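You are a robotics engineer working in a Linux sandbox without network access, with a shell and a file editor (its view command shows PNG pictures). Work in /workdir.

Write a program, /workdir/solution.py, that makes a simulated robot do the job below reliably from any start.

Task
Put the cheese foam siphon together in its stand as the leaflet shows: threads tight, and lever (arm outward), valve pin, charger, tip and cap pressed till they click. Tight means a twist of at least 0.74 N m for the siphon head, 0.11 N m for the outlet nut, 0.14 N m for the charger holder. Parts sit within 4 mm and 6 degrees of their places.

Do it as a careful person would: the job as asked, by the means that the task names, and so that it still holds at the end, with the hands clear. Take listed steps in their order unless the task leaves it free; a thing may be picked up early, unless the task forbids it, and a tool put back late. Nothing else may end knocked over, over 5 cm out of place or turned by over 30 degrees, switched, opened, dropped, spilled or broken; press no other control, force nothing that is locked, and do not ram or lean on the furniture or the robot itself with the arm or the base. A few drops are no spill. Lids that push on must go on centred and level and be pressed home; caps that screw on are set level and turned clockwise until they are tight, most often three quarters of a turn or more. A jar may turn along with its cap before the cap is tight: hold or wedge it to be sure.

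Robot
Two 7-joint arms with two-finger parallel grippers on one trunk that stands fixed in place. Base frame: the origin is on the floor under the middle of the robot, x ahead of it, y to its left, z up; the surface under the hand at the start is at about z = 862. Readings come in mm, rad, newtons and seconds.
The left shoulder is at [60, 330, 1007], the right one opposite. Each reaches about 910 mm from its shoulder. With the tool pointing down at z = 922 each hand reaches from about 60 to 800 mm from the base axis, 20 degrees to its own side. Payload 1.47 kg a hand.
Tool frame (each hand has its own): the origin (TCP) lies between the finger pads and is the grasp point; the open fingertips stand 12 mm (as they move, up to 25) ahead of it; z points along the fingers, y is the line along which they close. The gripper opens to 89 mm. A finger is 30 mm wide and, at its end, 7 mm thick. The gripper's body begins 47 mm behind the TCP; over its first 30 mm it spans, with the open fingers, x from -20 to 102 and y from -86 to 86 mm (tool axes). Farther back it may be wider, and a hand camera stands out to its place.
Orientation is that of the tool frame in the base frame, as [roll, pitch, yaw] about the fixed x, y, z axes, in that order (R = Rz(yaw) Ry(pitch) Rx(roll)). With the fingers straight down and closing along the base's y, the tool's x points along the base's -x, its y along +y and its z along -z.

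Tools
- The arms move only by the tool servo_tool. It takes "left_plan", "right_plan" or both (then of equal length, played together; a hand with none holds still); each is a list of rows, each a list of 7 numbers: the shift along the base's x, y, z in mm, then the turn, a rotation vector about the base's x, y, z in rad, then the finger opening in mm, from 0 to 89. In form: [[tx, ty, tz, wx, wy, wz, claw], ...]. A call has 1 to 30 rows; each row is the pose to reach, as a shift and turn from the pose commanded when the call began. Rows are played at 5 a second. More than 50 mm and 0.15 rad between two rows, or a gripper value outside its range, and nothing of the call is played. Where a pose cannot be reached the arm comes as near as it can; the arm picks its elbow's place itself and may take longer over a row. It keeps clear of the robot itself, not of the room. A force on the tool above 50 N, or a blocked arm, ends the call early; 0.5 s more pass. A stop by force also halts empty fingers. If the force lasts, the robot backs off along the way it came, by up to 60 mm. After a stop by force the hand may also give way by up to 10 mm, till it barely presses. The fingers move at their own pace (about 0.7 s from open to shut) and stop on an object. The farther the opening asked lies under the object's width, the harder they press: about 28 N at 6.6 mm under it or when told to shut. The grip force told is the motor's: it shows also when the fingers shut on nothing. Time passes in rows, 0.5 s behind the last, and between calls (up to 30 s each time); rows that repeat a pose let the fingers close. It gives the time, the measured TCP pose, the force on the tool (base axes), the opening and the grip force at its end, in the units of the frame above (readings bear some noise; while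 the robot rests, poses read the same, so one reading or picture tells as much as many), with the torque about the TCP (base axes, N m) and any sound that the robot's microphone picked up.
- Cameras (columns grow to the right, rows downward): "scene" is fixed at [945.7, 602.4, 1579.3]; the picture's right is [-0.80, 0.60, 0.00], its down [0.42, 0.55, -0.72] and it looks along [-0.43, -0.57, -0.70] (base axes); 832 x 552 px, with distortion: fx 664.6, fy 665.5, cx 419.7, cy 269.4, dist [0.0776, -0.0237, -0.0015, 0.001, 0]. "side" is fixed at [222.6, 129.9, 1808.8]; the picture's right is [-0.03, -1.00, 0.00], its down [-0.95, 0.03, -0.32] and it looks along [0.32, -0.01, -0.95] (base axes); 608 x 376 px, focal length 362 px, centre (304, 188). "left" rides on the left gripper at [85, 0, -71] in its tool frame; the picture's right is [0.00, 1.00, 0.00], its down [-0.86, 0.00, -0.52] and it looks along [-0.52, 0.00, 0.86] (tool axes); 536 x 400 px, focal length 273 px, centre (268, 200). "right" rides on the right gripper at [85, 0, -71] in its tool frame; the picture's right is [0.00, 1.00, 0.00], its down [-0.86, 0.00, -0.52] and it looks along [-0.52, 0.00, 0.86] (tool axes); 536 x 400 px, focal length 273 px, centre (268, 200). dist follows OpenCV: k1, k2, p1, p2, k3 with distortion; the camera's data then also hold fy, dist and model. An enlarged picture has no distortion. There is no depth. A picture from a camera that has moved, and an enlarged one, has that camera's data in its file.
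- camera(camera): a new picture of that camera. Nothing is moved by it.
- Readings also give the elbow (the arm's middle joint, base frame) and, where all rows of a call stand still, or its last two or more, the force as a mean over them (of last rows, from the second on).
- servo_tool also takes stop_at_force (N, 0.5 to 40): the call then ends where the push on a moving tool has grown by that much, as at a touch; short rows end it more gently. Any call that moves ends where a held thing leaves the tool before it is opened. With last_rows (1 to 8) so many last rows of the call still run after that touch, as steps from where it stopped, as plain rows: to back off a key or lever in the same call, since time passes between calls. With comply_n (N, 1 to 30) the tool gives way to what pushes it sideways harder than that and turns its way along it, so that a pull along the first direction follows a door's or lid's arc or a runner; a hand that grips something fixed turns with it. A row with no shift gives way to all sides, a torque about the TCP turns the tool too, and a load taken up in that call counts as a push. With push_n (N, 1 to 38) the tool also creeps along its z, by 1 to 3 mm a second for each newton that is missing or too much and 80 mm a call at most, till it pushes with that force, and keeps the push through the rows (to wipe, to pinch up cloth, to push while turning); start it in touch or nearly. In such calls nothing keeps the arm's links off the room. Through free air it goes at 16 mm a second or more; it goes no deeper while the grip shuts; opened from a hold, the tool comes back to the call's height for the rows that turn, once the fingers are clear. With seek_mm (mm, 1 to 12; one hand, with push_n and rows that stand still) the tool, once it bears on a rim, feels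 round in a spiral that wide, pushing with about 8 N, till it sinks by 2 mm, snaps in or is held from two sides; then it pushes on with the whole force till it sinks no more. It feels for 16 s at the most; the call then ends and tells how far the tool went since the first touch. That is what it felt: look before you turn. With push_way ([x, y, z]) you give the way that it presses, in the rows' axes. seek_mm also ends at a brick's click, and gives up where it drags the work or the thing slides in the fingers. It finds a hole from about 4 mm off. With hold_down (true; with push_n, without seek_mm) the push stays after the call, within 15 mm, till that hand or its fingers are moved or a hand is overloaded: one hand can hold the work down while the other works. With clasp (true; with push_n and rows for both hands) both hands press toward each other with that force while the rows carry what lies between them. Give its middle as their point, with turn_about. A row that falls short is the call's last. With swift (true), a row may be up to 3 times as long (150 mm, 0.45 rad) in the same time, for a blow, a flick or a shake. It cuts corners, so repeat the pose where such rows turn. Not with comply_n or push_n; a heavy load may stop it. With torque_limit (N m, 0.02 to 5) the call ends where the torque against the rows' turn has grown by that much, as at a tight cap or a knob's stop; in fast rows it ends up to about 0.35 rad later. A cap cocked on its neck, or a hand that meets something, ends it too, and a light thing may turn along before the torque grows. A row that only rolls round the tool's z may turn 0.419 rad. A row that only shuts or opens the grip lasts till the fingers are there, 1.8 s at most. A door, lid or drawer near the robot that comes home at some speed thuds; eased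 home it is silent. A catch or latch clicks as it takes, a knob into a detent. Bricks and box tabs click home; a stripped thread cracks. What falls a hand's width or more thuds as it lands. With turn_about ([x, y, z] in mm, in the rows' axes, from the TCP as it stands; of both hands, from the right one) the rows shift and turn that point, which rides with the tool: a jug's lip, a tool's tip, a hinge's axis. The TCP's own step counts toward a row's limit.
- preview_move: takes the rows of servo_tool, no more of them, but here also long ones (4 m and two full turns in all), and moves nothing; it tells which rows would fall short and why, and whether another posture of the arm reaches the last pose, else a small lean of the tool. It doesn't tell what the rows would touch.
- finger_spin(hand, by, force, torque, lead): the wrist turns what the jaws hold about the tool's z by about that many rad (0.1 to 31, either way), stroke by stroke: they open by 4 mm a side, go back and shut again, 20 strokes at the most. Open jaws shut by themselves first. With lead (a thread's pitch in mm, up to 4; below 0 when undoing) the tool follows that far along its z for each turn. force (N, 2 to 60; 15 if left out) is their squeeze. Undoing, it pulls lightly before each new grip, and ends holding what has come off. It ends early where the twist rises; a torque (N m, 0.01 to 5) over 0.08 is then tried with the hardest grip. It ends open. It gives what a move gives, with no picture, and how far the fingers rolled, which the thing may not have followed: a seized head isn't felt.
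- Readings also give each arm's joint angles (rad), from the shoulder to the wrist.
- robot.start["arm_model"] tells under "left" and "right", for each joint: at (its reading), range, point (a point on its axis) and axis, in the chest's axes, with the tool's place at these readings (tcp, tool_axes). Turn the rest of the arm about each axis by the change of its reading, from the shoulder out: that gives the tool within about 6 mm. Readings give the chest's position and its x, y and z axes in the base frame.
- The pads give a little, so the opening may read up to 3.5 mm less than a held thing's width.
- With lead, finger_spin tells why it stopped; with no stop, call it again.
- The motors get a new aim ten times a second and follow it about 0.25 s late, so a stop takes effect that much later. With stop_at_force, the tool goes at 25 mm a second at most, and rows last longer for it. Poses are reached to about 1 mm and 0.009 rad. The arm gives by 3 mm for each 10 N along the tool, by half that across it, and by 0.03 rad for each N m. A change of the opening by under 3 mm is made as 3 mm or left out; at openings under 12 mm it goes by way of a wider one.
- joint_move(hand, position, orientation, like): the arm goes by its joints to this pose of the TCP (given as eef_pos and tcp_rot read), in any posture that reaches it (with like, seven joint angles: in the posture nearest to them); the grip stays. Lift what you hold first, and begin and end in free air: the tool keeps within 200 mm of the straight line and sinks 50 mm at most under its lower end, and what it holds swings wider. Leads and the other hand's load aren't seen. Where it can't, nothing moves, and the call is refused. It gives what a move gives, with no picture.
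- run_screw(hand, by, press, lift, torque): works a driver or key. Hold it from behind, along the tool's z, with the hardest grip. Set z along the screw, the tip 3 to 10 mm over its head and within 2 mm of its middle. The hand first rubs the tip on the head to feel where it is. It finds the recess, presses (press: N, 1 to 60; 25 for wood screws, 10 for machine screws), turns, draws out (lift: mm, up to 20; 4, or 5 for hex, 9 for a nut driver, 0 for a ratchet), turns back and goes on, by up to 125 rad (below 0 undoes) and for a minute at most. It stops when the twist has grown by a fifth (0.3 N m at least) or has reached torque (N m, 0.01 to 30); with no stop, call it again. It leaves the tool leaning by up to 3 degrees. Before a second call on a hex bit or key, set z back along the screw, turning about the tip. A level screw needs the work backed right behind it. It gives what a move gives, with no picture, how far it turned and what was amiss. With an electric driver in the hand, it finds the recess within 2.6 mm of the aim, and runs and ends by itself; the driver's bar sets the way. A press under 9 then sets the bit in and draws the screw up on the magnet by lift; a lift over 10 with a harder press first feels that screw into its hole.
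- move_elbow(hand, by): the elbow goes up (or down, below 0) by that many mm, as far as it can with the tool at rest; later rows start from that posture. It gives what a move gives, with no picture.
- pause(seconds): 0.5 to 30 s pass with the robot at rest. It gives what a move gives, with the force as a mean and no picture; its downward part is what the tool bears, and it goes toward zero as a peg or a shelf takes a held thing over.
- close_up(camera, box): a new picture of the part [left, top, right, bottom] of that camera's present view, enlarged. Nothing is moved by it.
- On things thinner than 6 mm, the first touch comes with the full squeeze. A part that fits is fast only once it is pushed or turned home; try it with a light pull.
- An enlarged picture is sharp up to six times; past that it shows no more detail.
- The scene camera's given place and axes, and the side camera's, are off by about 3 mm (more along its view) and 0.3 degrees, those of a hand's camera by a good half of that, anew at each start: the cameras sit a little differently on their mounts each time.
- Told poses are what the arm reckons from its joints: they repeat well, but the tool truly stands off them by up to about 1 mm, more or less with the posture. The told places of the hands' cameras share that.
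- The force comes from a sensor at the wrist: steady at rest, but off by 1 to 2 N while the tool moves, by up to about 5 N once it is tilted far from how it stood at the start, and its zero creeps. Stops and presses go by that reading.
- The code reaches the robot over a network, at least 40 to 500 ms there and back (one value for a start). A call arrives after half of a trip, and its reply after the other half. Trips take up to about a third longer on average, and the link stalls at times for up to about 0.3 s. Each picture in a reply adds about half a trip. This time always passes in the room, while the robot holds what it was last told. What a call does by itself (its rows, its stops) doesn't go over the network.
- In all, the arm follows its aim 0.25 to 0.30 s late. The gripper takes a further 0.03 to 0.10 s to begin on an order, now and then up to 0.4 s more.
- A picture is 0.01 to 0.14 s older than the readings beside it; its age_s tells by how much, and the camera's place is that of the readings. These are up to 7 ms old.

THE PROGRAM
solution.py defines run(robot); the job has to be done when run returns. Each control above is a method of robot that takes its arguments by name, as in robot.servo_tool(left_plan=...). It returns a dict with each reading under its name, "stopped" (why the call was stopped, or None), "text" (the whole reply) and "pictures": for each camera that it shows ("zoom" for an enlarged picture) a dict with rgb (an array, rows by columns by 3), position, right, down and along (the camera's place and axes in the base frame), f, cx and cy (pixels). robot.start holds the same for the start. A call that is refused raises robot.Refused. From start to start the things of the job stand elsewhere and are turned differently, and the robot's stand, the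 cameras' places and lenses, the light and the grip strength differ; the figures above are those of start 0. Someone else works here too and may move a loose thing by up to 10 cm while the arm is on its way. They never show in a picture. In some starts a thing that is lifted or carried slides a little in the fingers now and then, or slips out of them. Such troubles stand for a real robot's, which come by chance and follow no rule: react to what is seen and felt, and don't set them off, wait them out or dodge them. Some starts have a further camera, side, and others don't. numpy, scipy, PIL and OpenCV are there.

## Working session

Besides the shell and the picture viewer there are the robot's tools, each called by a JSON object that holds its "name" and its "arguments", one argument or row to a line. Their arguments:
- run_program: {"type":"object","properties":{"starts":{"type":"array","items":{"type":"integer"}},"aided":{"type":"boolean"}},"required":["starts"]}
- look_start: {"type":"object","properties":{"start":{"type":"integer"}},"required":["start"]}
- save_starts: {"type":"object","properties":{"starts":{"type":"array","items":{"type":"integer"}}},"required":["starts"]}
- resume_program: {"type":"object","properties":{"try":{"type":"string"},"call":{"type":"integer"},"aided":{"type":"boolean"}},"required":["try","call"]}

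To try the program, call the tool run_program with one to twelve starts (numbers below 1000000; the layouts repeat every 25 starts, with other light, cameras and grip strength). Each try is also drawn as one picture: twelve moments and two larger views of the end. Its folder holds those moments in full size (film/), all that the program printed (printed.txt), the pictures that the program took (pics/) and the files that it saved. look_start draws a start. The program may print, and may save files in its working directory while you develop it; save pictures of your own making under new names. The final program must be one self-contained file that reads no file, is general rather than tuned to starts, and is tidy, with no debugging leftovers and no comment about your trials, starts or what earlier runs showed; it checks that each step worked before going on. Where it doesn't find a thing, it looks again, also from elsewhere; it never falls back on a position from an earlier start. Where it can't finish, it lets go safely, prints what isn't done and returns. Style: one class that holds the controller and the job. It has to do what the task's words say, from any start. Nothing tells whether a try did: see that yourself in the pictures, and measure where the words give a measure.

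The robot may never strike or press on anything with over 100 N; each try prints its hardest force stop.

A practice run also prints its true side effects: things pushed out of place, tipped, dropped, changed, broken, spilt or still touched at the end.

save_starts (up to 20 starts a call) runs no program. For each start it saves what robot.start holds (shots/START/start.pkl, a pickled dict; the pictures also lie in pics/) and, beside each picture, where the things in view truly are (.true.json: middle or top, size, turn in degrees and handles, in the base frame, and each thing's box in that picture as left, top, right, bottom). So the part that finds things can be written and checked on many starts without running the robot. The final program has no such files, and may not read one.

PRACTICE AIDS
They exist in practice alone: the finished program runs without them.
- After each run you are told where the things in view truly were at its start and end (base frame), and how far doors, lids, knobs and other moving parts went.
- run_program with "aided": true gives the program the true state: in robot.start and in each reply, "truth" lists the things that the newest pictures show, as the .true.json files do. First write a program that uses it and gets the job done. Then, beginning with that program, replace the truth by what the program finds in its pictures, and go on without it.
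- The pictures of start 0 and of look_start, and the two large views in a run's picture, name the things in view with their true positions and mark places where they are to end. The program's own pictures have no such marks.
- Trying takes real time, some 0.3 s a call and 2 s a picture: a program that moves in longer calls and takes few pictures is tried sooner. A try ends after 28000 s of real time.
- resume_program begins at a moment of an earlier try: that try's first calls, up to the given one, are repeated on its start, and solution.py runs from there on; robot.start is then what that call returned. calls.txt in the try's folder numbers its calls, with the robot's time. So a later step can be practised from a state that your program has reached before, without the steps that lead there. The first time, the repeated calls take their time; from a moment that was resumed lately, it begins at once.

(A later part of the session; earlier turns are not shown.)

```bash
cd /workdir; cat src/0_head.py src/1_*.py
```

```text
"""Puts the cheese foam siphon together in its stand.

Units are mm, rad and newtons. A pose is a 4 x 4 matrix, in the base frame unless said otherwise.
A part's own frame has its origin in the middle of its foot, with z up as it sits in the siphon.
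"""
import heapq
import itertools
import operator
import re

import cv2
import numpy as np
from scipy.spatial.distance import cdist
from scipy.spatial.transform import Rotation

X, Y, Z = np.eye(3)
HANDS = ("left", "right")
OTHER = {"left": "right", "right": "left"}
WORTH = operator.itemgetter("worth")

# The arm's links with all joints at zero; the left arm counts every other joint the other way round.
UPPER_ARM = np.array([52.5, 0, 293.0])
FOREARM = np.array([-77.5, 0, 342.5])
WRIST = np.array([-76.0, 0, 246.8])
JOINT_SIGNS = {"left": np.array([-1, 1, -1, 1, -1, 1, -1]), "right": np.ones(7)}
JOINT_SPARE = np.array([(0.1, -0.1), (0.1, -0.1), (0.1, -0.1), (0.9, -0.3), (0.1, -0.1), (0.6, -0.4), (0.1, -0.1)])

MAT_Z = 862.0
TABLE_Z = 850.0
MAT_HALF = np.array([187.5, 330.0])
LEAFLET_LEAN = 0.52
STAND_RADIUS = 60

# Turned shapes: (radius, height, colour of the face that begins there), from the foot's middle outward.
PROFILES = {
    "stand": [(0, 0, "steel"), (59.7, 0, "steel"), (59.7, 7.1, "steel"), (58.6, 8.9, "steel"), (36.6, 8.9, "steel"),
              (36.6, 38, "steel"), (33.6, 38, "steel"), (32.2, 36.4, "steel"), (32.2, 9.5, "steel"), (0, 9.5, None)],
    "bottle": [(0, 0, None), (25, 0, None), (30.85, 4.8, "mirror"), (30.85, 112.4, None), (21.85, 128.3, None),
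               (21.85, 145.2, "steel"), (18.75, 145.2, "hollow"), (18.75, 20, "steel"), (0, 20, None)],
    "sieve": [(0, 0, None), (15, 0, "white"), (17.6, 3, "white"), (17.6, 14, "white"), (21.5, 14, "white"),
              (21.5, 18, "white"), (15, 18, "steel"), (15, 3.1, "steel"), (0, 3.1, None)],
    "gasket": [(10.4, 0, "red"), (13, 0, "red"), (14.5, 1.5, "red"), (14.5, 6, "red"), (21.4, 6, "red"),
               (21.4, 10, "red"), (10.4, 10, "red"), (10.4, 0, None)],
    "head": [(0, 15, "steel"), (22.5, 15, "steel"), (22.5, 0, "steel"), (28.8, 0, "steel"), (29.05, 4.2, "black"),
             (29.05, 23.9, "steel"), (28.95, 28.9, "steel"), (26.93, 32, "steel"), (0, 32, None)],
    "outlet": [(0, 0, None), (7.95, 0, "steel"), (7.95, 11.4, "steel"), (7.45, 11.9, "steel"), (5.3, 11.9, "steel"),
               (4.5, 11.2, "steel"), (4.5, 0, "steel"), (0, 0, None)],
    "inlet": [(0, 0, None), (9.85, 0, "steel"), (9.85, 11.4, "steel"), (9.27, 11.9, "steel"), (5.6, 11.9, "steel"),
              (4.8, 11.2, "steel"), (4.8, 0, "steel"), (0, 0, None)],
    "peg": [(0, 0, None), (3, 0, "steel"), (3, 6, "steel"), (2, 7, "steel"), (0, 7, None)],
    "lever": [(0, 8, "black"), (3.9, 8, "black"), (3.9, 0, "black"), (7, 0, "black"), (7, 9.1, "black"),
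              (6, 10.1, "black"), (0, 10.1, None)],
    "stub": [(0, 0, "black"), (4, 0, "black"), (4, 6.5, None)],
    "bend": [(4, 0, "black"), (4, 3, None)],
    "arm": [(0, 0, "black"), (4, 0, "black"), (4, 19, None)],
    "pin": [(0, 0, "brass"), (2.8, 0, "brass"), (3.85, 1, "brass"), (3.85, 4, None), (3.85, 5.9, "brass"),
            (3.85, 24.1, None), (3.85, 26, "brass"), (3.85, 29, "brass"), (2.8, 30, "brass"), (0, 30, None)],
    "nut": [(0, 33, "black"), (8.9, 33, "black"), (8.9, 0, "black"), (11.6, 0, "black"), (11.6, 34.1, "black"),
            (10.6, 36, "black"), (4.8, 36, "black"), (4.8, 43, "black"), (3.8, 44, "black"), (0, 44, None)],
    "charger": [(0, 0, "blue"), (3.1, 0, "blue"), (4.1, 0.9, "blue"), (4.1, 12.7, "blue"), (7.8, 20, "blue"),
                (8.9, 25, "blue"), (8.9, 56.8, "blue"), (6.8, 62.9, "blue"), (0, 65.2, None)],
    "holder": [(0, 70, "black"), (11.5, 70, "black"), (11.5, 0, "steel"), (13.5, 0, "steel"),
               (13.5, 44.1, "black"), (13.8, 72, "steel"), (13.3, 74.3, "steel"), (11, 77, "steel"), (0, 77, None)],
    "tip": [(0, 8, None), (5.3, 8, None), (5.3, 0.8, None), (6.1, 0, "white"), (9.5, 0, "white"), (9.5, 16, "white"),
            (6, 22, "white"), (5, 31, "white"), (4, 33, "white"), (0, 33, None)],
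    "cap": [(0, 10, None), (5.8, 10, None), (5.8, 0, "yellow"), (9, 0, "yellow"), (9, 15, "yellow"),
            (7, 18, "yellow"), (0, 18, None)],
    "siphon": [(0, 0, None), (60, 0, None), (60, 9, None), (31, 9, None), (31, 250, None), (0, 250, None)],
    "post": [(0, 0, None), (7.5, 0, "blue"), (7.5, 19, "blue"), (3, 19, "blue"), (3, 27, "blue"), (0, 27, None)],
}
OUTLET = np.array([-17.0, 0, 32])
INLET = np.array([15.0, 0, 32])
PEG = np.array([-3.0, -21, 32])
ARM_END = np.array([28.1, 0, -18.1])
ARM_SLANT = -0.335

# Things that are more than one turned shape: (profile, where its foot is, its turn about y).
COMPOUNDS = {
    "head": [("head", (0, 0, 0), 0), ("outlet", OUTLET, 0), ("inlet", INLET, 0), ("peg", PEG, 0)],
    "bosses": [("outlet", OUTLET, 0), ("inlet", INLET, 0), ("peg", PEG, 0)],
    "lever": [("lever", (0, 0, 0), 0), ("stub", (8.5, 0, 6), 1.66), ("bend", (20.2, 0, 3.2), -0.96),
              ("arm", ARM_END, ARM_SLANT)],
    "tower": [("stand", (0, 0, 0), 0), ("bottle", (0, 0, 8), 0)],
    "block": [("post", (60, 6, 4), 0)],
    "leaflet": [],
}
# Square shapes: (lowest corner, highest corner, colour).
BOXES = {
    "block": [((-85, -29, 0), (85, 29, 4), "blue"), ((-85, -16, 4), (25, 28, 14), "blue")],
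    "leaflet": [((0, -210, 1), (3, 210, 305), "paper")],
}
# Colours against the mat's, as logarithms of lightness, green and warmth: (usual value, usual spread).
SHADES = np.float32([(1 / 3, 1 / 3, 1 / 3), (-0.5, 1, -0.5), (1, 0, -1)])
COLOURS = {
    "steel": ((-0.5, -0.10, 0.0), (2.0, 0.06, 0.2)), "white": ((0.3, -0.09, 0.04), (1.0, 0.055, 0.15)),
    "black": ((-1.6, -0.07, -0.02), (1.0, 0.075, 0.25)), "red": ((-0.7, -0.56, 1.08), (1.5, 0.35, 0.7)),
    "brass": ((-0.8, 0.28, 1.05), (1.5, 0.35, 0.75)), "yellow": ((-0.4, 0.38, 1.4), (1.5, 0.45, 0.9)),
    "blue": ((-0.7, -0.08, -0.8), (1.5, 0.25, 0.5)), "paper": ((0.2, -0.07, 0.08), (1.2, 0.1, 0.25)),
    "mirror": ((-0.5, -0.10, 0.0), (2.0, 0.07, 0.2)), "hollow": ((-1.4, -0.06, 0.0), (1.1, 0.1, 0.25)),
}
# The edges of these things show less clearly than those of the others.
FAINT = ("stand", "tower", "bottle", "head", "pin", "nut", "holder", "block", "leaflet")
# Where a camera looks over the mat from: (along the mat's x, to the hand's own side, height).
OVERLOOKS = ((0, 165, 380), (110, 230, 320), (-100, 230, 320), (110, 0, 320), (-100, 0, 320))
SURE, LIKELY, POSSIBLE = 0.8, 0.64, 0.44
FACETS = 48
STANDING = ("stand", "bottle", "sieve", "gasket", "head", "cap", "block", "tower")
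PARTS = ("stand", "bottle", "sieve", "gasket", "head", "lever", "pin", "nut", "charger", "holder", "tip", "cap")
SEARCH_ORDER = ("stand", "block", "bottle", "head", "sieve", "gasket", "holder", "charger", "cap", "pin", "nut", "tip",
                "lever")

# Where a part is taken: (height of the spot on its axis, width there, how far the fingertips reach past the spot,
# how far the spot may lie off the pads' middle, the height that has to stay bare to set the part in).
# With no bare height, the lying part is taken by its two ends, only to be laid elsewhere.
HANDLES = {
    "stand": [(26, 73.4, 11, 4, 10)], "bottle": [(85, 61.7, 12, 6, 45), (138, 43.7, 7, 7, 45)],
    "sieve": [(16, 43, 5, 9, 0)], "gasket": [(8, 43, 5, 9, -8)], "head": [(16, 58, 11, 4, -2)],
    "lever": [(5, 8, 4, 10, -99), (14, 8, 4, 7, 99), (5, 10.1, 6, 7, None), (23.3, 46.7, 5, 5, None),
              (5, 10.1, 4, 7, None), (5, 10.1, 4, 7, None)],
    "pin": [(22, 7.7, 4, 8, 13.3), (15, 30, 4, 7, None)], "nut": [(26, 23.2, 8, 7, 13.5), (22, 44, 8, 7, None)],
    "charger": [(46, 17.8, 8, 7, 22), (28, 17.8, 8, 7, 22), (32.6, 65.2, 8, 7, None)],
    "holder": [(56, 27.4, 9, 7, 40), (28, 27.4, 9, 7, 40), (38.5, 77, 9, 7, None)],
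    "tip": [(10.5, 19, 7, 7, 1.2), (16.5, 33, 7, 7, None)], "cap": [(10, 18, 6, 7, -4)],
}
# The axes of the lever's handles (arm twice, ring, end to end, the ring's two sides): (foot, turn about y).
LEVER_AXES = [(ARM_END, ARM_SLANT), (ARM_END, ARM_SLANT), ((0, 0, 0), 0), ((31.9, 0, -16.8), -0.983),
              ((0, 6, 0), 0), ((0, -6, 0), 0)]
WIDTHS = {name: handles[0][1] for name, handles in HANDLES.items()}
# Where a part goes: (the part that bears it, its place and turn on that, how deep the two engage).
SEATS = {
    "bottle": ("stand", 8 * Z, 0, 30), "sieve": ("bottle", 131 * Z, 0, 14), "gasket": ("sieve", 12 * Z, 0, 6),
    "head": ("bottle", 133 * Z, 0, 19), "lever": ("head", PEG, -np.pi / 2, 7), "pin": ("head", OUTLET, 0, 12),
    "nut": ("head", OUTLET, 0, 30), "charger": ("head", INLET, 0, 12), "holder": ("head", INLET, 0, 65),
    "tip": ("nut", 36 * Z, 0, 8), "cap": ("tip", 23 * Z, 0, 10),
}
SQUASHED = {"gasket": 28}
CLICKING = ("lever", "pin", "charger", "tip", "cap")
EASY_REACH = 520
EASY_PICK = 6.0
STROKE = -3.6
CROWN = {"head": 14, "nut": 20, "holder": 54}
TIGHT = {"head": 0.74, "nut": 0.11, "holder": 0.14}


def unit(v):
    return v / (np.linalg.norm(v, axis=-1, keepdims=True) + 1e-12)


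def dot(a, b):
    return np.sum(a * b, axis=-1)


def size(v):
    return np.linalg.norm(v, axis=-1)


def heading(azimuth, elevation=0.0):
    azimuth, elevation = np.broadcast_arrays(azimuth, elevation)
    return np.stack([np.cos(azimuth) * np.cos(elevation), np.sin(azimuth) * np.cos(elevation), np.sin(elevation)], -1)


def bearing(v):
    return np.arctan2(v[..., 1], v[..., 0])


def wrap(angle):
    return (angle + np.pi) % (2 * np.pi) - np.pi


def circle(count):
    return np.arange(count) * 2 * np.pi / count


def grid(*axes):
    return [a.ravel() for a in np.meshgrid(*axes, indexing="ij")]


def evenly(weights, count):
    """Indices of so many samples, spread by their weights."""
    shares = np.sort(np.arange(count) * 0.618034 % 1)
    return np.searchsorted(np.cumsum(weights), shares * weights.sum())[:count * (len(weights) > 0)]


def shift(*v):
    """The pose(s) of a plain shift, given as one vector or as x, y and z."""
    v = np.asarray(v[0]) if len(v) == 1 else np.stack(np.broadcast_arrays(*v), -1)
    pose = np.tile(np.eye(4), v.shape[:-1] + (1, 1))
    pose[..., :3, 3] = v
    return pose


def turn(axis, angle=1.0):
    """The pose(s) of a plain turn by the rotation vector axis * angle."""
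    vector = np.asarray(angle, float)[..., None] * axis
    pose = np.tile(np.eye(4), vector.shape[:-1] + (1, 1))
    pose[..., :3, :3] = Rotation.from_rotvec(vector.reshape(-1, 3)).as_matrix().reshape(vector.shape + (3,))
    return pose


def inverse(pose):
    return np.linalg.inv(pose)


def place(pose):
    return pose[..., :3, 3]


def axis(pose, i=2):
    return pose[..., :3, i]


def carry(pose, points):
    """Points given in the pose's frame, in the frame around it."""
    return points @ np.swapaxes(pose[..., :3, :3], -1, -2) + (place(pose)[..., None, :] if np.ndim(points) > 1
                                                             else place(pose))


def twist(start, end):
    """The rotation vector that turns one pose's axes into another's."""
    return Rotation.from_matrix((end @ inverse(start))[:3, :3]).as_rotvec()


def angles(pose):
    """Roll, pitch and yaw of a pose."""
    yaw = bearing(axis(pose, 0))
    rest = turn(Z, -yaw) @ pose
    return [float(np.arctan2(-rest[1, 2], rest[1, 1])), float(np.arctan2(-rest[2, 0], rest[0, 0])), float(yaw)]


def tip_ahead(opening):
    """How far the fingertips stand ahead of the TCP at this opening."""
    return np.sqrt(55.0 ** 2 - (opening / 2 - 9) ** 2) - 30.0


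def hand_boxes(opening):
    """Boxes round the half of the hand on the tool's +y side, as (lowest corner, highest corner)."""
    y, z = opening / 2, tip_ahead(opening)
    return np.array([
        [(-15.5, y, z - 38), (15.5, y + 6.5, z)], [(-8.5, y, z - 45), (8.5, y + 13, z - 11.5)],
        [(-14, y + 1, z - 52), (14, y + 22, z - 38)], [(-14, y + 2, z - 75), (14, y + 38, z - 52)],
        [(-12, 0, -98), (12, y + 46, -48)], [(-26, 0, -82), (26, 57, -44)], [(-42, 0, -165), (42, 62, -78)],
        [(-62, 0, -124), (-35, 22, -74)], [(67, 0, -106), (114, 17, -55)], [(38, 0, -135), (85, 10, -80)]])


def box_distance(points, boxes):
    """Signed distance of each point (rows) to each box (columns)."""
    gap = np.maximum(boxes[:, 0] - points[:, None], points[:, None] - boxes[:, 1])
    return size(np.maximum(gap, 0)) + np.minimum(gap.max(-1), 0)


def box_corners(boxes):
    return np.array([corner for box in boxes for corner in itertools.product(*zip(box[0], box[1]))], float)


def boxes_cut(points, eye, boxes):
    """Whether the line from each point to the eye passes through one of the boxes."""
    way = (eye - points + 1e-9)[:, None, None]
    reach = (boxes - points[:, None, None]) / way
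    enter, leave = reach.min(2).max(-1), reach.max(2).min(-1)
    return (np.maximum(enter, 0.002) < np.minimum(leave, 1)).any(1)


def profile_cut(points, eye, profile):
    """Whether the line from each point to the eye passes through a face of the turned shape."""
    corners = np.array([corner[:2] for corner in profile], float)
    sides = np.diff(corners, axis=0)
    outward, upward = (unit(sides)[:, ::-1] * (1, -1)).T
    start, way = points[:, None], unit(eye - points)[:, None]
    level = outward * corners[:-1, 0] + upward * (corners[:-1, 1] - start[..., 2])
    a = outward ** 2 * dot(way[..., :2], way[..., :2]) - (upward * way[..., 2]) ** 2 + 1e-12
    b = outward ** 2 * dot(start[..., :2], way[..., :2]) + upward * way[..., 2] * level
    c = outward ** 2 * dot(start[..., :2], start[..., :2]) - level ** 2
    far = (np.multiply.outer((1, -1), np.sqrt(np.maximum(b ** 2 - a * c, 0))) - b) / a
    hits = start + far[..., None] * way
    off = np.stack([size(hits[..., :2]), hits[..., 2]], -1) - corners[:-1]
    on_face = size(off - np.clip(dot(off, sides) / dot(sides, sides), 0, 1)[..., None] * sides) < 0.01
    return (on_face & (far > 0)).any((0, 2))


def displaced(pose, middle, change):
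    """The pose after a shift (first three numbers) and a turn (last three) about a point of its own."""
    pivot = carry(pose, middle)
    return shift(pivot + change[:3]) @ turn(change[3:]) @ shift(-pivot) @ pose


class SiphonAssembler:
    """The controller of both arms and their cameras, and the job itself."""

    def __init__(self, robot):
        self.robot = robot
        self.state = dict(robot.start)
        model = robot.start["arm_model"]
        self.shoulder = {h: np.add(robot.start["chest position"], model[h]["point"][0]) for h in HANDS}
        self.limits = {h: np.array(model[h]["range"]) for h in HANDS}
        self.claw = {h: 89.0 for h in HANDS}
        self.aimed = {h: place(self.tool(h)) for h in HANDS}
        self.held = {h: None for h in HANDS}      # (part, its pose in the tool frame)
        self.gripped = {}                         # the opening with which each hand took its part
        self.poses = {}                           # of the things that are not in a hand
        self.lost = {}                            # where to look first for parts that slipped or weren't seen
        self.unclear = []                         # spots where a part didn't show in the hand's own shade
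        self.built = []                           # the parts that sit in the siphon
        self.done = []                            # those of them that are fast and checked
        self.misses = []                          # tool poses where a grip has failed
        self.clicks = 0
        self.mat = None
        self.site = None                          # where the stand is to be
        self.lane = []                            # points on its way there, while it isn't there yet
        self.lenses = dict(robot.start["pictures"])
        self.mount = {h: inverse(self.tool(h)) @ self.camera_pose(self.lenses[h]) for h in HANDS}
        self.mount_error = {h: np.zeros(3) for h in HANDS}
        self.mat_colour = {}
        self.cache = {}

    # ------------------------------------------------------------------ readings and plain moves

    def command(self, control, **arguments):
        reply = getattr(self.robot, control)(**arguments)
        self.state.update(reply)
        self.clicks += bool(re.search("heard:.*(snap|click)", reply["text"]))
        return reply

    def tool(self, hand):
        pose = shift(self.state[hand + "_eef_pos"])
        pose[:3, :3] = Rotation.from_euler("xyz", self.state[hand + "_tcp_rot"]).as_matrix()
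        return pose

    def joints(self, hand):
        return np.array(self.state[hand + "_joint angles"])

    def opening(self, hand):
        return float(np.clip(self.state[hand + "_gripper_width"], 0, 89))

    def force(self, hand):
        return np.array(self.state[hand + "_contact_force"])

    def nudge(self, hand, by=(0, 0, 0), rotation=(0, 0, 0), claw=None, pace=30.0, swing=0.14, rest=0, **options):
        """Shift and turn the tool along a straight line, by pace mm and swing rad a row at most."""
        if claw is not None:
            self.claw[hand] = float(np.clip(claw, 0, 89))
        count = int(np.clip(np.ceil(max(size(by) / pace, size(rotation) / swing)), 1, 30 - rest))
        rows = [[float(v) for v in np.r_[by, rotation] * min(i + 1, count) / count] + [self.claw[hand]]
                for i in range(count + rest)]
        reply = self.command("servo_tool", **{hand + "_plan": rows}, **options)
        self.aimed[hand] = place(self.tool(hand)) if reply["stopped"] else self.aimed[hand] + by
        return reply

    def slide(self, hand, goal, **options):
        now = self.tool(hand)
        return self.nudge(hand, place(goal) - place(now), twist(now, goal), **options)
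```

```bash
cd /workdir; cat src/2_plan.py src/3_see.py
```

```text
    # ------------------------------------------------------------------ postures, clearance and paths

    def links(self, hand, joints):
        """The tool's pose and the places of elbow and wrist at these joint angles."""
        q = np.moveaxis(joints * JOINT_SIGNS[hand], -1, 0)
        elbow = shift(self.shoulder[hand]) @ turn(Z, q[0]) @ turn(Y, q[1]) @ turn(Z, q[2]) @ shift(UPPER_ARM)
        wrist = elbow @ turn(Y, q[3]) @ shift(FOREARM)
        return wrist @ turn(Z, q[4]) @ turn(Y, q[5]) @ shift(WRIST) @ turn(Z, q[6] + np.pi), place(elbow), place(wrist)

    def posture(self, hand, tools, swing, flip):
        """Joint angles for the tool poses with the elbow swung so far, and their strain (inf: out of reach)."""
        upper, fore = size(UPPER_ARM), size(FOREARM)
        kinks = np.arctan2(UPPER_ARM[0], UPPER_ARM[2]), np.arctan2(-FOREARM[0], FOREARM[2])
        z = axis(tools)
        back = place(tools) - WRIST[2] * z - self.shoulder[hand]
        x6 = flip * unit(np.cross(np.cross(back - upper * Z, z), z))
        for _ in range(9):
            wrist = back - WRIST[0] * x6
            span, out = size(wrist)[..., None], unit(wrist)
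            along = np.clip((upper ** 2 - fore ** 2 + span ** 2) / (2 * span), -upper, upper)
            up = unit(Z - out * out[..., 2:])
            bend = np.cos(swing) * up + np.sin(swing) * np.cross(out, up)
            elbow = along * out + np.sqrt(upper ** 2 - along ** 2) * bend
            y4, lower = np.cross(bend, out), unit(wrist - elbow)
            z4 = np.cos(kinks[1]) * lower + np.sin(kinks[1]) * np.cross(y4, lower)
            y6 = flip * unit(np.cross(z4, z))
            unsettled = size(np.cross(y6, z) - x6)
            x6 = unit(0.3 * x6 + np.cross(y6, z))
        x4 = np.cross(y4, z4)
        q4 = sum(kinks) + np.arccos(np.clip(dot(unit(elbow), lower), -1, 1))
        x3 = np.cos(q4)[..., None] * x4 + np.sin(q4)[..., None] * z4
        z3 = np.cross(x3, y4)
        side = np.where(x3[..., 2] > 0, -1, 1)
        q = np.stack([bearing(side[..., None] * z3), side * np.arccos(np.clip(z3[..., 2], -1, 1)),
                      np.arctan2(side * y4[..., 2], -side * x3[..., 2]), q4,
                      np.arctan2(-dot(y6, x4), dot(y6, y4)), np.arctan2(dot(np.cross(z4, z), y6), dot(z4, z)),
                      np.arctan2(-dot(axis(tools, 0), y6), -dot(axis(tools, 0), x6))], -1) * JOINT_SIGNS[hand]
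        spare = np.minimum(q - self.limits[hand][:, 0], self.limits[hand][:, 1] - q).min(-1)
        span = span[..., 0]
        strain = (0.5 * swing ** 2 + 4 * np.maximum(0.5 - spare, 0) + 4 * np.maximum(0.6 - abs(q[..., 5]), 0)
                  + np.maximum(span - 600, 0) / 25 + np.maximum(280 - span, 0) / 50
                  + 2 * np.maximum(q[..., 5] - 2.3, 0) + (q[..., 5] < 0) + 5 * np.maximum(-q[..., 5] - 0.7, 0)
                  + np.maximum(160 - size(wrist[..., :2]), 0) / 50
                  + np.maximum(-np.sign(self.shoulder[hand][1]) * wrist[..., 1] - wrist[..., 0] - 30, 0) / 80)
        good = (unsettled < 0.02) & (spare > 0.12) & (span < 638) & (span > 210) & (abs(q[..., 5]) > 0.25)
        return q, np.where(good & (q[..., 5] < 2.7) & (elbow[..., 2] > 40), strain, np.inf)

    def balls(self, name):
        """Balls (x, y, z, radius) that fill a thing out, in its own frame."""
        if ("balls", name) not in self.cache:
            found = []
            for profile, local in self.pieces(name):
                for (r0, z0, _), (r1, z1, _) in zip(PROFILES[profile], PROFILES[profile][1:]):
                    if z1 <= z0:
                        continue
                    ball = min(r0, r1, (z1 - z0) / 2 + 0.5, 14)
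                    for share in np.linspace(0, 1, 1 + int((z1 - z0) / max(ball, 3))):
                        height = z0 + ball - 0.5 + share * (z1 - z0 - 2 * ball + 1)
                        ring = np.interp(height, (z0, z1), (r0, r1)) - ball
                        points = ring * heading(circle(1 + int(2 * np.pi * ring / max(ball, 8)))) + height * Z
                        found += [(*p, ball) for p in carry(local, points)]
            for low, high, _ in BOXES.get(name, []):
                step, ball = (16, 12) if name == "leaflet" else (7, 2)
                spans = [np.linspace(a + ball, b - ball, 1 + int((b - a) / step)) for a, b in zip(low, high)]
                found += [(*p, ball) for p in itertools.product(*spans)]
            self.cache["balls", name] = np.array(found)
        return self.cache["balls", name]

    def balls_at(self, name, pose):
        balls = self.balls(name)
        return np.c_[carry(pose, balls[:, :3]), balls[:, 3]]

    def arm_balls(self, hand, joints):
        """The tool's pose, and the middles and radii of balls round wrist, forearm and upper arm."""
        tool, elbow, wrist = self.links(hand, joints)
        middles = [place(tool) - 190 * axis(tool), place(tool) - 245 * axis(tool)]
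        middles += [wrist + share * (elbow - wrist) for share in (0, 0.2, 0.4, 0.6, 0.8, 1)]
        middles += [(elbow + self.shoulder[hand]) / 2]
        return tool, np.stack(middles, -2), np.array([50, 60, 80, 75, 75, 80, 85, 85, 80])

    def obstacles(self, hand, ignore=()):
        """Balls round all that this hand has to keep clear of."""
        found = [self.balls_at(name, pose) for name, pose in {**self.lost, **self.poses}.items() if name not in ignore]
        found.append([(*(self.shoulder[h] - drop * Z), 75) for h in HANDS for drop in (0, 70, 140)])
        other = OTHER[hand]
        if other not in ignore:
            tool, middles, radii = self.arm_balls(other, self.joints(other))
            points = np.concatenate([np.column_stack(grid(*np.linspace(*box, 3).T))
                                     for box in hand_boxes(self.opening(other))])
            points = carry(tool, np.r_[points, points * (1, -1, 1)])
            found += [np.c_[middles, radii], np.c_[points, np.full(len(points), 4)],
                      [(*carry(tool, -115 * Z), 55)]]
            if self.held[other]:
                found.append(self.balls_at(self.held[other][0], tool @ self.held[other][1]))
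        return np.concatenate(found)

    def floor(self, points):
        """The height of mat or table under the points."""
        return np.where(self.mat_margin(points) > -2, MAT_Z, TABLE_Z)

    def block_top(self, points, margin):
        """The height of the drying block under those points that lie so far inside its steps' edges, else 0."""
        heights = np.zeros(points.shape[:-1])
        for low, high, _ in BOXES["block"] * ("block" in self.poses):
            local = carry(inverse(self.poses["block"]), points)
            heights[np.minimum(local - low, high - local)[..., :2].min(-1) > margin] = MAT_Z + high[2]
        return heights

    def mat_margin(self, points):
        """How far inside the mat's edge the points lie."""
        return (MAT_HALF - abs((points - place(self.mat)) @ self.mat[:3, :2])).min(-1)

    def hand_clearance(self, tools, opening, obstacles, load=None):
        """The room between the hand, with its load, and the obstacles or the table, up to 40 mm."""
        boxes = hand_boxes(opening)
        if load:
            balls = self.balls_at(*load)
            balls[:, 1] = abs(balls[:, 1])
            low, high = (balls[:, :3] - balls[:, 3:]).min(0), (balls[:, :3] + balls[:, 3:]).max(0)
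            boxes = np.r_[boxes, [[low, high]]]
        corners = carry(tools, np.r_[box_corners(boxes), box_corners(boxes) * (1, -1, 1)])
        fingertips = np.arange(corners.shape[1]) % (8 * len(boxes)) < 16
        room = np.minimum((corners[..., 2] - self.floor(corners) + 9 * fingertips).min(-1) - 1, 40)
        low, high = corners.min((0, 1)), corners.max((0, 1))
        obstacles = obstacles[box_distance(obstacles[:, :3], np.array([[low, high]]))[:, 0] < obstacles[:, 3] + 40]
        local = carry(inverse(tools), obstacles[:, :3])
        local[..., 1] = abs(local[..., 1])
        outside = np.maximum(boxes[:, 0].min(0) - local, local - boxes[:, 1].max(0)).max(-1)
        which, ball = np.nonzero(outside < obstacles[:, 3] + 40)
        np.minimum.at(room, which, box_distance(local[which, ball], boxes).min(1) - obstacles[ball, 3])
        return room

    def arm_clearance(self, hand, joints, obstacles):
        """The room between the arm's links and the obstacles or the table."""
        _, middles, radii = self.arm_balls(hand, joints)
        middles, radii = middles[:, :-1], radii[:-1]
        coarse = obstacles[(obstacles[:, 3] > 20) | (np.arange(len(obstacles)) % 5 == 0)]
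        gaps = np.column_stack([np.minimum((cdist(points, coarse[:, :3]) - coarse[:, 3]).min(1), points[:, 2] - MAT_Z)
                                for points in middles.swapaxes(0, 1)])
        return (gaps - radii).min(-1)

    def rank(self, hand, routes, costs=0.0, opening=None, ignore=(), room=8.0, load=None, grasp=None, keep=100):
        """Rate routes (short runs of tool poses); returns (cost, index, first joint angles), best first.

        With grasp, a thing and its width, the fingers also need room to close on it at the route's end.
        """
        routes = routes[:, None] if routes.ndim == 3 else routes
        opening = self.opening(hand) if opening is None else opening
        solved = [self.posture(hand, routes, swing, flip) for swing in (0, -0.35, 0.35, -0.7, 0.7) for flip in (1, -1)]
        joints, strain = (np.stack(column, 1) for column in zip(*solved))
        cost = strain.max(-1) + np.reshape(costs, (-1, 1)) + 0.12 * size(joints[:, :, 0] - self.joints(hand))
        cost[abs(np.diff(joints[..., 3:], axis=2)).max((2, 3), initial=0) > 1.3] = np.inf
        order = np.argsort(cost.min(1))[:np.isfinite(cost.min(1)).sum()]
        obstacles = self.obstacles(hand, ignore)
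        ranked = []
        for first in range(0, len(order), keep):
            batch = order[first:first + keep]
            if ranked and cost[batch[0]].min() > min(ranked)[0]:
                break
            gaps = np.min([self.hand_clearance(tools, opening, obstacles, load)
                           for tools in routes[batch].swapaxes(0, 1)], 0)
            if grasp:
                beside = self.obstacles(hand, (*ignore, grasp[0]))
                gaps = np.minimum(gaps, self.hand_clearance(routes[batch, -1], grasp[1], beside))
            route, style = np.nonzero(np.isfinite(cost[batch]) & (gaps > room)[:, None])
            if len(route):
                chosen = joints[batch[route], style]
                arm = self.arm_clearance(hand, chosen.reshape(-1, 7), obstacles).reshape(len(route), -1).min(1)
                total = (cost[batch[route], style] + 1.5 * np.exp((room - gaps[route]) / (3 + abs(room)))
                         + np.exp(-np.maximum(arm, 0) / 15))
                ranked += [(c, i, tuple(q)) for c, i, q, gap in zip(total, batch[route], chosen[:, 0], arm) if gap > 3]
        return sorted(ranked)

    def foresee(self, hand, routes, ignore=(), **options):
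        """Rate routes as they will be once the other hand is out of the way."""
        return self.rank(hand, routes, ignore=(*ignore, OTHER[hand]), **options)

    def effort(self, hand, routes, **options):
        return min(self.foresee(hand, routes, **options), default=[np.inf])[0]

    def clearance(self, hand, joints, obstacles):
        """The room round hand, load and arm at each set of joint angles."""
        tools = self.links(hand, joints)[0]
        return np.minimum(self.hand_clearance(tools, self.opening(hand), obstacles, self.held[hand]),
                          self.arm_clearance(hand, joints, obstacles) + 12)

    def leg_cost(self, hand, start, end, obstacles):
        """The cost of a straight move of the joints; inf where it comes too near to something."""
        path = np.linspace(start, end, 4 + int(abs(end - start).sum() / 0.09))
        points = place(self.links(hand, path)[0])
        gaps = self.clearance(hand, path, obstacles)
        needed = np.minimum(np.minimum(gaps[0] - 2 + 0.15 * size(points - points[0]),
                                       gaps[-1] - 2 + 0.15 * size(points - points[-1])), 22)
        if (gaps < needed).any() or points[:, 0].min() < min(150, *points[[0, -1], 0]) - 1:
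            return np.inf
        astray = max(-self.mat_margin(points).min(), 0) / (30 if self.held[hand] else 1000)
        return 0.6 + abs(end - start).max() + astray

    def detours(self, hand, start, goal, extra):
        """Joint angles that a way from start to goal may pass through: the obvious ones and so many random ones."""
        nodes, random = [], np.random.default_rng(extra)
        for joints in (start, goal, (start + goal) / 2):
            tool = self.links(hand, joints)[0]
            inward = unit((self.shoulder[hand] - place(tool)) * (1, 1, 0))
            high = max(MAT_Z + 320 - tool[2, 3], 110) * Z
            steps = [70 * Z, -80 * axis(tool), high / 2 + 40 * Z, high, high + 120 * inward, 50 * Z + 130 * inward]
            steps += list(random.normal(40 * Z, 80, (extra // 4, 3)))
            nodes += [self.follow(hand, joints, step) for step in steps]
        for one, two in random.choice(nodes, (extra, 2)):
            mixed = one + random.random(7) * (two - one) + random.normal(0, 0.3, 7)
            nodes.append(np.clip(mixed, *(self.limits[hand] + JOINT_SPARE).T))
        return nodes

    def find_path(self, hand, goal, extra):
        """Joint angles to pass through on a clear way to the goal's, or None."""
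        nodes = [self.joints(hand), goal] + self.detours(hand, self.joints(hand), goal, extra)
        obstacles = self.obstacles(hand)
        gaps = self.clearance(hand, np.array(nodes), obstacles)
        nodes = [node for i, node in enumerate(nodes) if i < 2 or gaps[i] > 18 and abs(node[5]) > 0.25]
        queue, settled = [(0.0, 0.0, True, [0])], set()
        while queue:
            _, cost, checked, path = heapq.heappop(queue)
            if path[-1] in settled:
                continue
            here = nodes[path[-1]]
            if not checked:
                cost += self.leg_cost(hand, nodes[path[-2]], here, obstacles)
                if np.isfinite(cost):
                    heapq.heappush(queue, (cost + abs(nodes[1] - here).max(), cost, True, path))
                continue
            if path[-1] == 1:
                return [nodes[i] for i in path[1:]]
            settled.add(path[-1])
            for i, node in enumerate(nodes):
                guess = cost + 0.6 + abs(node - here).max() + abs(nodes[1] - node).max()
                heapq.heappush(queue, (guess, cost, False, path + [i]))
        return None

    def follow(self, hand, joints, step):
        """Joint angles near to the given ones that shift the tool by about this step."""
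        goal = shift(step) @ self.links(hand, joints)[0]
        low, high = (self.limits[hand] + JOINT_SPARE).T
        for _ in range(8):
            tools = self.links(hand, joints + np.r_[np.zeros((1, 7)), 1e-4 * np.eye(7)])[0]
            misses = np.c_[(place(goal) - place(tools)) / 150,
                           Rotation.from_matrix(goal[:3, :3] @ tools[:, :3, :3].swapaxes(1, 2)).as_rotvec()]
            slopes = (misses[0] - misses[1:]) / 1e-4
            change = slopes @ np.linalg.solve(slopes.T @ slopes + 0.03 * np.eye(6), misses[0])
            joints = np.clip(joints + change / max(1, abs(change).max() / 0.3), low, high)
        return joints

    def swing(self, hand, joints):
        """Move the joints to these angles, in parts where the tool's way bends much; tells whether they got there."""
        path = np.linspace(self.joints(hand), joints, 13)
        tools = self.links(hand, path)[0]
        points = place(tools)
        if (size(points - np.linspace(points[0], points[-1], len(path))).max() > 150
                or points[:, 2].min() < points[[0, -1], 2].min() - 35):
            between = max(path[[6, 5, 7, 4, 8]], key=lambda angles: min(abs(angles[5]), 0.3))
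            return self.swing(hand, between) and self.swing(hand, joints)
        try:
            reply = self.command("joint_move", hand=hand, position=points[-1].tolist(), like=joints.tolist(),
                                 orientation=angles(tools[-1]))
        except self.robot.Refused:
            if abs(joints - path[0]).max() > 0.8:
                return False
            reply = self.slide(hand, tools[-1], pace=10, stop_at_force=8)
        self.aimed[hand] = place(self.tool(hand))
        return (not reply["stopped"] and size(place(self.tool(hand)) - points[-1]) < 10
                and abs(self.joints(hand) - joints)[3:].max() < 0.6)

    def reach(self, hand, routes, costs=0.0, **options):
        """Go on a clear way to the first pose of the best route that can be reached; returns its index, or None."""
        ranked, loaded = self.rank(hand, routes, costs, **options), bool(self.held[hand])
        for choice, extra in ((0, 0), (2, 0), (0, 40), (6, 0), (1, 44), (15, 48), (40, 52), (90, 56), (0, 100)):
            path = choice < len(ranked) and self.find_path(hand, np.array(ranked[choice][2]), extra)
            if not path:
                continue
            arrived = all(self.swing(hand, joints) for joints in path)
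            if self.holds(hand) != loaded:
                break
            if size(self.force(hand)) > 16:
                self.nudge(hand, 30 * unit(self.force(hand)), pace=10)
                break
            if arrived:
                return ranked[choice][1]
        return None

    def park(self, hand, insist=True):
        """Take the hand out to its own side, clear of the work; if need be, the other hand makes way for it."""
        side = np.sign(self.shoulder[hand][1])
        angle, radius, lean = grid(side * np.array([0.2, 0.5, 0.8]), (300, 350), (0, 0.5))
        spots = self.shoulder[hand] + radius[:, None] * heading(angle) + 150 * Z
        if size(spots - place(self.tool(hand))).min() < 20:
            return
        tools = shift(spots) @ turn(Z, angle) @ turn(Y, -lean) @ turn(X, np.pi)
        if self.reach(hand, tools, abs(angle - 0.5 * side), load=self.held[hand]) is None and insist:
            self.park(OTHER[hand], False)
            self.park(hand, False)

    def bring(self, routes, opening, **options):
        """Bring the hand that suits them better to the best of the routes; returns the hand and what reach returns."""
        hand = min(HANDS, key=lambda hand: self.effort(hand, routes, opening=opening, **options))
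        self.park(OTHER[hand])
        self.nudge(hand, claw=opening)
        return hand, self.reach(hand, routes, **options)

    # ------------------------------------------------------------------ pictures

    @staticmethod
    def camera_pose(picture):
        pose = shift(picture["position"])
        pose[:3, :3] = np.c_[picture["right"], picture["down"], picture["along"]]
        return pose

    def develop(self, camera, picture):
        """Make a view of a picture: its undistorted colours, its true pose and where the hands stood."""
        rgb, pose = picture["rgb"], self.camera_pose(picture)
        focal, centre = picture["f"], np.array([picture["cx"], picture["cy"]]) - 0.5
        if "dist" in picture:
            ideal = np.array([[focal, 0, centre[0]], [0, focal, centre[1]], [0, 0, 1]])
            real = ideal.copy()
            real[1, 1] = picture.get("fy", focal)
            rgb = cv2.undistort(rgb, real, np.array(picture["dist"], float), None, ideal)
        if camera in HANDS:
            pose = shift(self.tool(camera)[:3, :3] @ self.mount_error[camera]) @ pose
        return {"camera": camera, "rgb": rgb, "pose": pose, "focal": focal, "centre": centre,
                "hands": {hand: self.stance(hand) for hand in HANDS}}

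    def shoot(self, camera, point=None, radius=None):
        """A new view from the camera: its whole picture, or enlarged round a point."""
        if point is None:
            return self.develop(camera, self.command("camera", camera=camera)["pictures"][camera])
        lens = self.lenses[camera]
        pose = self.tool(camera) @ self.mount[camera] if camera in HANDS else self.camera_pose(lens)
        local = carry(inverse(pose), point)
        whole = np.array(lens["rgb"].shape[1::-1])
        half = whole * np.clip(lens["f"] * radius * size(local) / local[2] ** 2 / whole[1], 1 / 12, 0.49)
        middle = np.clip(lens["f"] * local[:2] / local[2] + (lens["cx"], lens["cy"]), half, whole - half)
        box = [int(round(v)) for v in np.r_[middle - half, middle + half]]
        return self.develop(camera, self.command("close_up", camera=camera, box=box)["pictures"]["zoom"])

    def scan(self, camera):
        """A new view of the camera's whole picture, twice as fine."""
        height, width = (count // 2 for count in self.lenses[camera]["rgb"].shape[:2])
        tiles = [[self.command("close_up", camera=camera, box=[x, y, x + width, y + height])["pictures"]["zoom"]
                  for x in (0, width)] for y in (0, height)]
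        rgb = np.vstack([np.hstack([tile["rgb"] for tile in row]) for row in tiles])
        view = self.develop(camera, dict(tiles[0][0], rgb=rgb))
        if camera not in self.mat_colour:
            spots = self.mat_spots(6, -15)
            colours = self.sample(rgb, self.project(view, spots[self.in_sight(view, spots)])[None])
            self.mat_colour[camera] = np.median(colours[0], 0).astype(np.float32)
        return view

    def mat_spots(self, step, beyond):
        """Points all over the mat, and so far beyond its edge."""
        x, y = grid(*(np.arange(-half, half, step) for half in MAT_HALF + beyond))
        spots = carry(self.mat, np.c_[x, y, 0 * x])
        return np.c_[spots[:, :2], self.floor(spots)]

    @staticmethod
    def project(view, points):
        local = (points - place(view["pose"])) @ view["pose"][:3, :3]
        return view["focal"] * local[..., :2] / np.maximum(local[..., 2:], 1) + view["centre"]

    @staticmethod
    def sample(image, pixels):
        return cv2.remap(image, pixels.astype(np.float32), None, cv2.INTER_LINEAR)

    def in_sight(self, view, points):
        """Whether the points lie inside the picture and are not hidden by a hand or an arm."""
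        pixels = self.project(view, points)
        seen = ((pixels > 2) & (pixels < np.array(view["rgb"].shape[1::-1]) - 3)).all(-1)
        for hand, stance in view["hands"].items():
            seen &= ~self.hand_cut(points, place(view["pose"]), stance, hand == view["camera"])
        return seen

    def stance(self, hand):
        return self.tool(hand), self.opening(hand), np.c_[self.arm_balls(hand, self.joints(hand))[1:]]

    def hand_cut(self, points, eye, stance, fingers_only=False):
        """Whether the line from each point to the eye passes through a hand or its arm."""
        tool, opening, arm = stance
        boxes = hand_boxes(opening)[:4 if fingers_only else None]
        cut = [boxes_cut(carry(inverse(tool), points) * mirror, carry(inverse(tool), eye) * mirror, boxes)
               for mirror in ((1, 1, 1), (1, -1, 1))]
        return np.any(cut if fingers_only else cut + [self.balls_cut(points, eye, arm)], 0)

    @staticmethod
    def balls_cut(points, eye, balls):
        """Whether the line from each point to the eye passes through one of the balls."""
        middles = balls[:, :3] - eye
        along = unit(points - eye) @ middles.T
        return ((dot(middles, middles) - along ** 2 < balls[:, 3] ** 2) & (along > 0)
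                & (along < size(points - eye)[:, None])).any(1)

    def aim(self, hand, point, azimuth, elevation, distance, roll, rise):
        """Tool poses whose camera sees the point from that side, by rise above the picture's middle."""
        eyes = point + np.asarray(distance)[..., None] * heading(azimuth, elevation)
        return (shift(eyes) @ turn(Z, azimuth + np.pi / 2) @ turn(X, -np.pi / 2 - elevation) @ turn(Z, roll)
                @ turn(X, -rise) @ inverse(self.mount[hand]))

    def find_mat(self, views):
        """Lay the mat's rectangle over what is green in the views; its x points away from the robot."""
        step, count = 4.0, 300
        x, y = np.meshgrid(np.arange(count) * step, (np.arange(count) - count / 2) * step)
        points = np.stack([x, y, np.full_like(x, MAT_Z)], -1)
        votes = np.zeros(x.shape, np.float32)
        for view in views:
            shade = np.log(cv2.GaussianBlur(view["rgb"], (0, 0), 1.5).astype(np.float32) + 12)
            green = shade @ np.float32([-0.5, 1, -0.5])
            green = self.sample(((green > 0.05) & (green < 0.3)).astype(np.float32), self.project(view, points))
            votes += (green - 0.35) * self.in_sight(view, points.reshape(-1, 3)).reshape(x.shape)
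        best, sides = [], tuple(int(v) | 1 for v in 2 * MAT_HALF / step)
        for degrees in range(-90, 90):
            spin = cv2.getRotationMatrix2D((count / 2, count / 2), degrees, 1)
            cover = cv2.blur(cv2.warpAffine(votes, spin, (count, count)), sides)
            _, score, _, spot = cv2.minMaxLoc(cover)
            best.append((score, degrees, *(cv2.invertAffineTransform(spin) @ (*spot, 1))))
        score, degrees, column, row = max(best)
        self.mat = shift(column * step, (row - count / 2) * step, MAT_Z) @ turn(Z, np.radians(degrees))
        return score > 0.3

    def overlook(self, hand, point, height=380):
        """Hold the hand's camera high over the point; tells whether it got there."""
        azimuth, elevation, roll, rise = grid(circle(12), (1.55, 1.35, 1.15, 0.95), circle(12), (0.05, 0.2))
        if self.opening(hand) < 80:
            self.nudge(hand, claw=89)
        return self.reach(hand, self.aim(hand, point, azimuth, elevation, height, roll, rise),
                          5 * (1.55 - elevation) + 2 * rise, room=20) is not None
```

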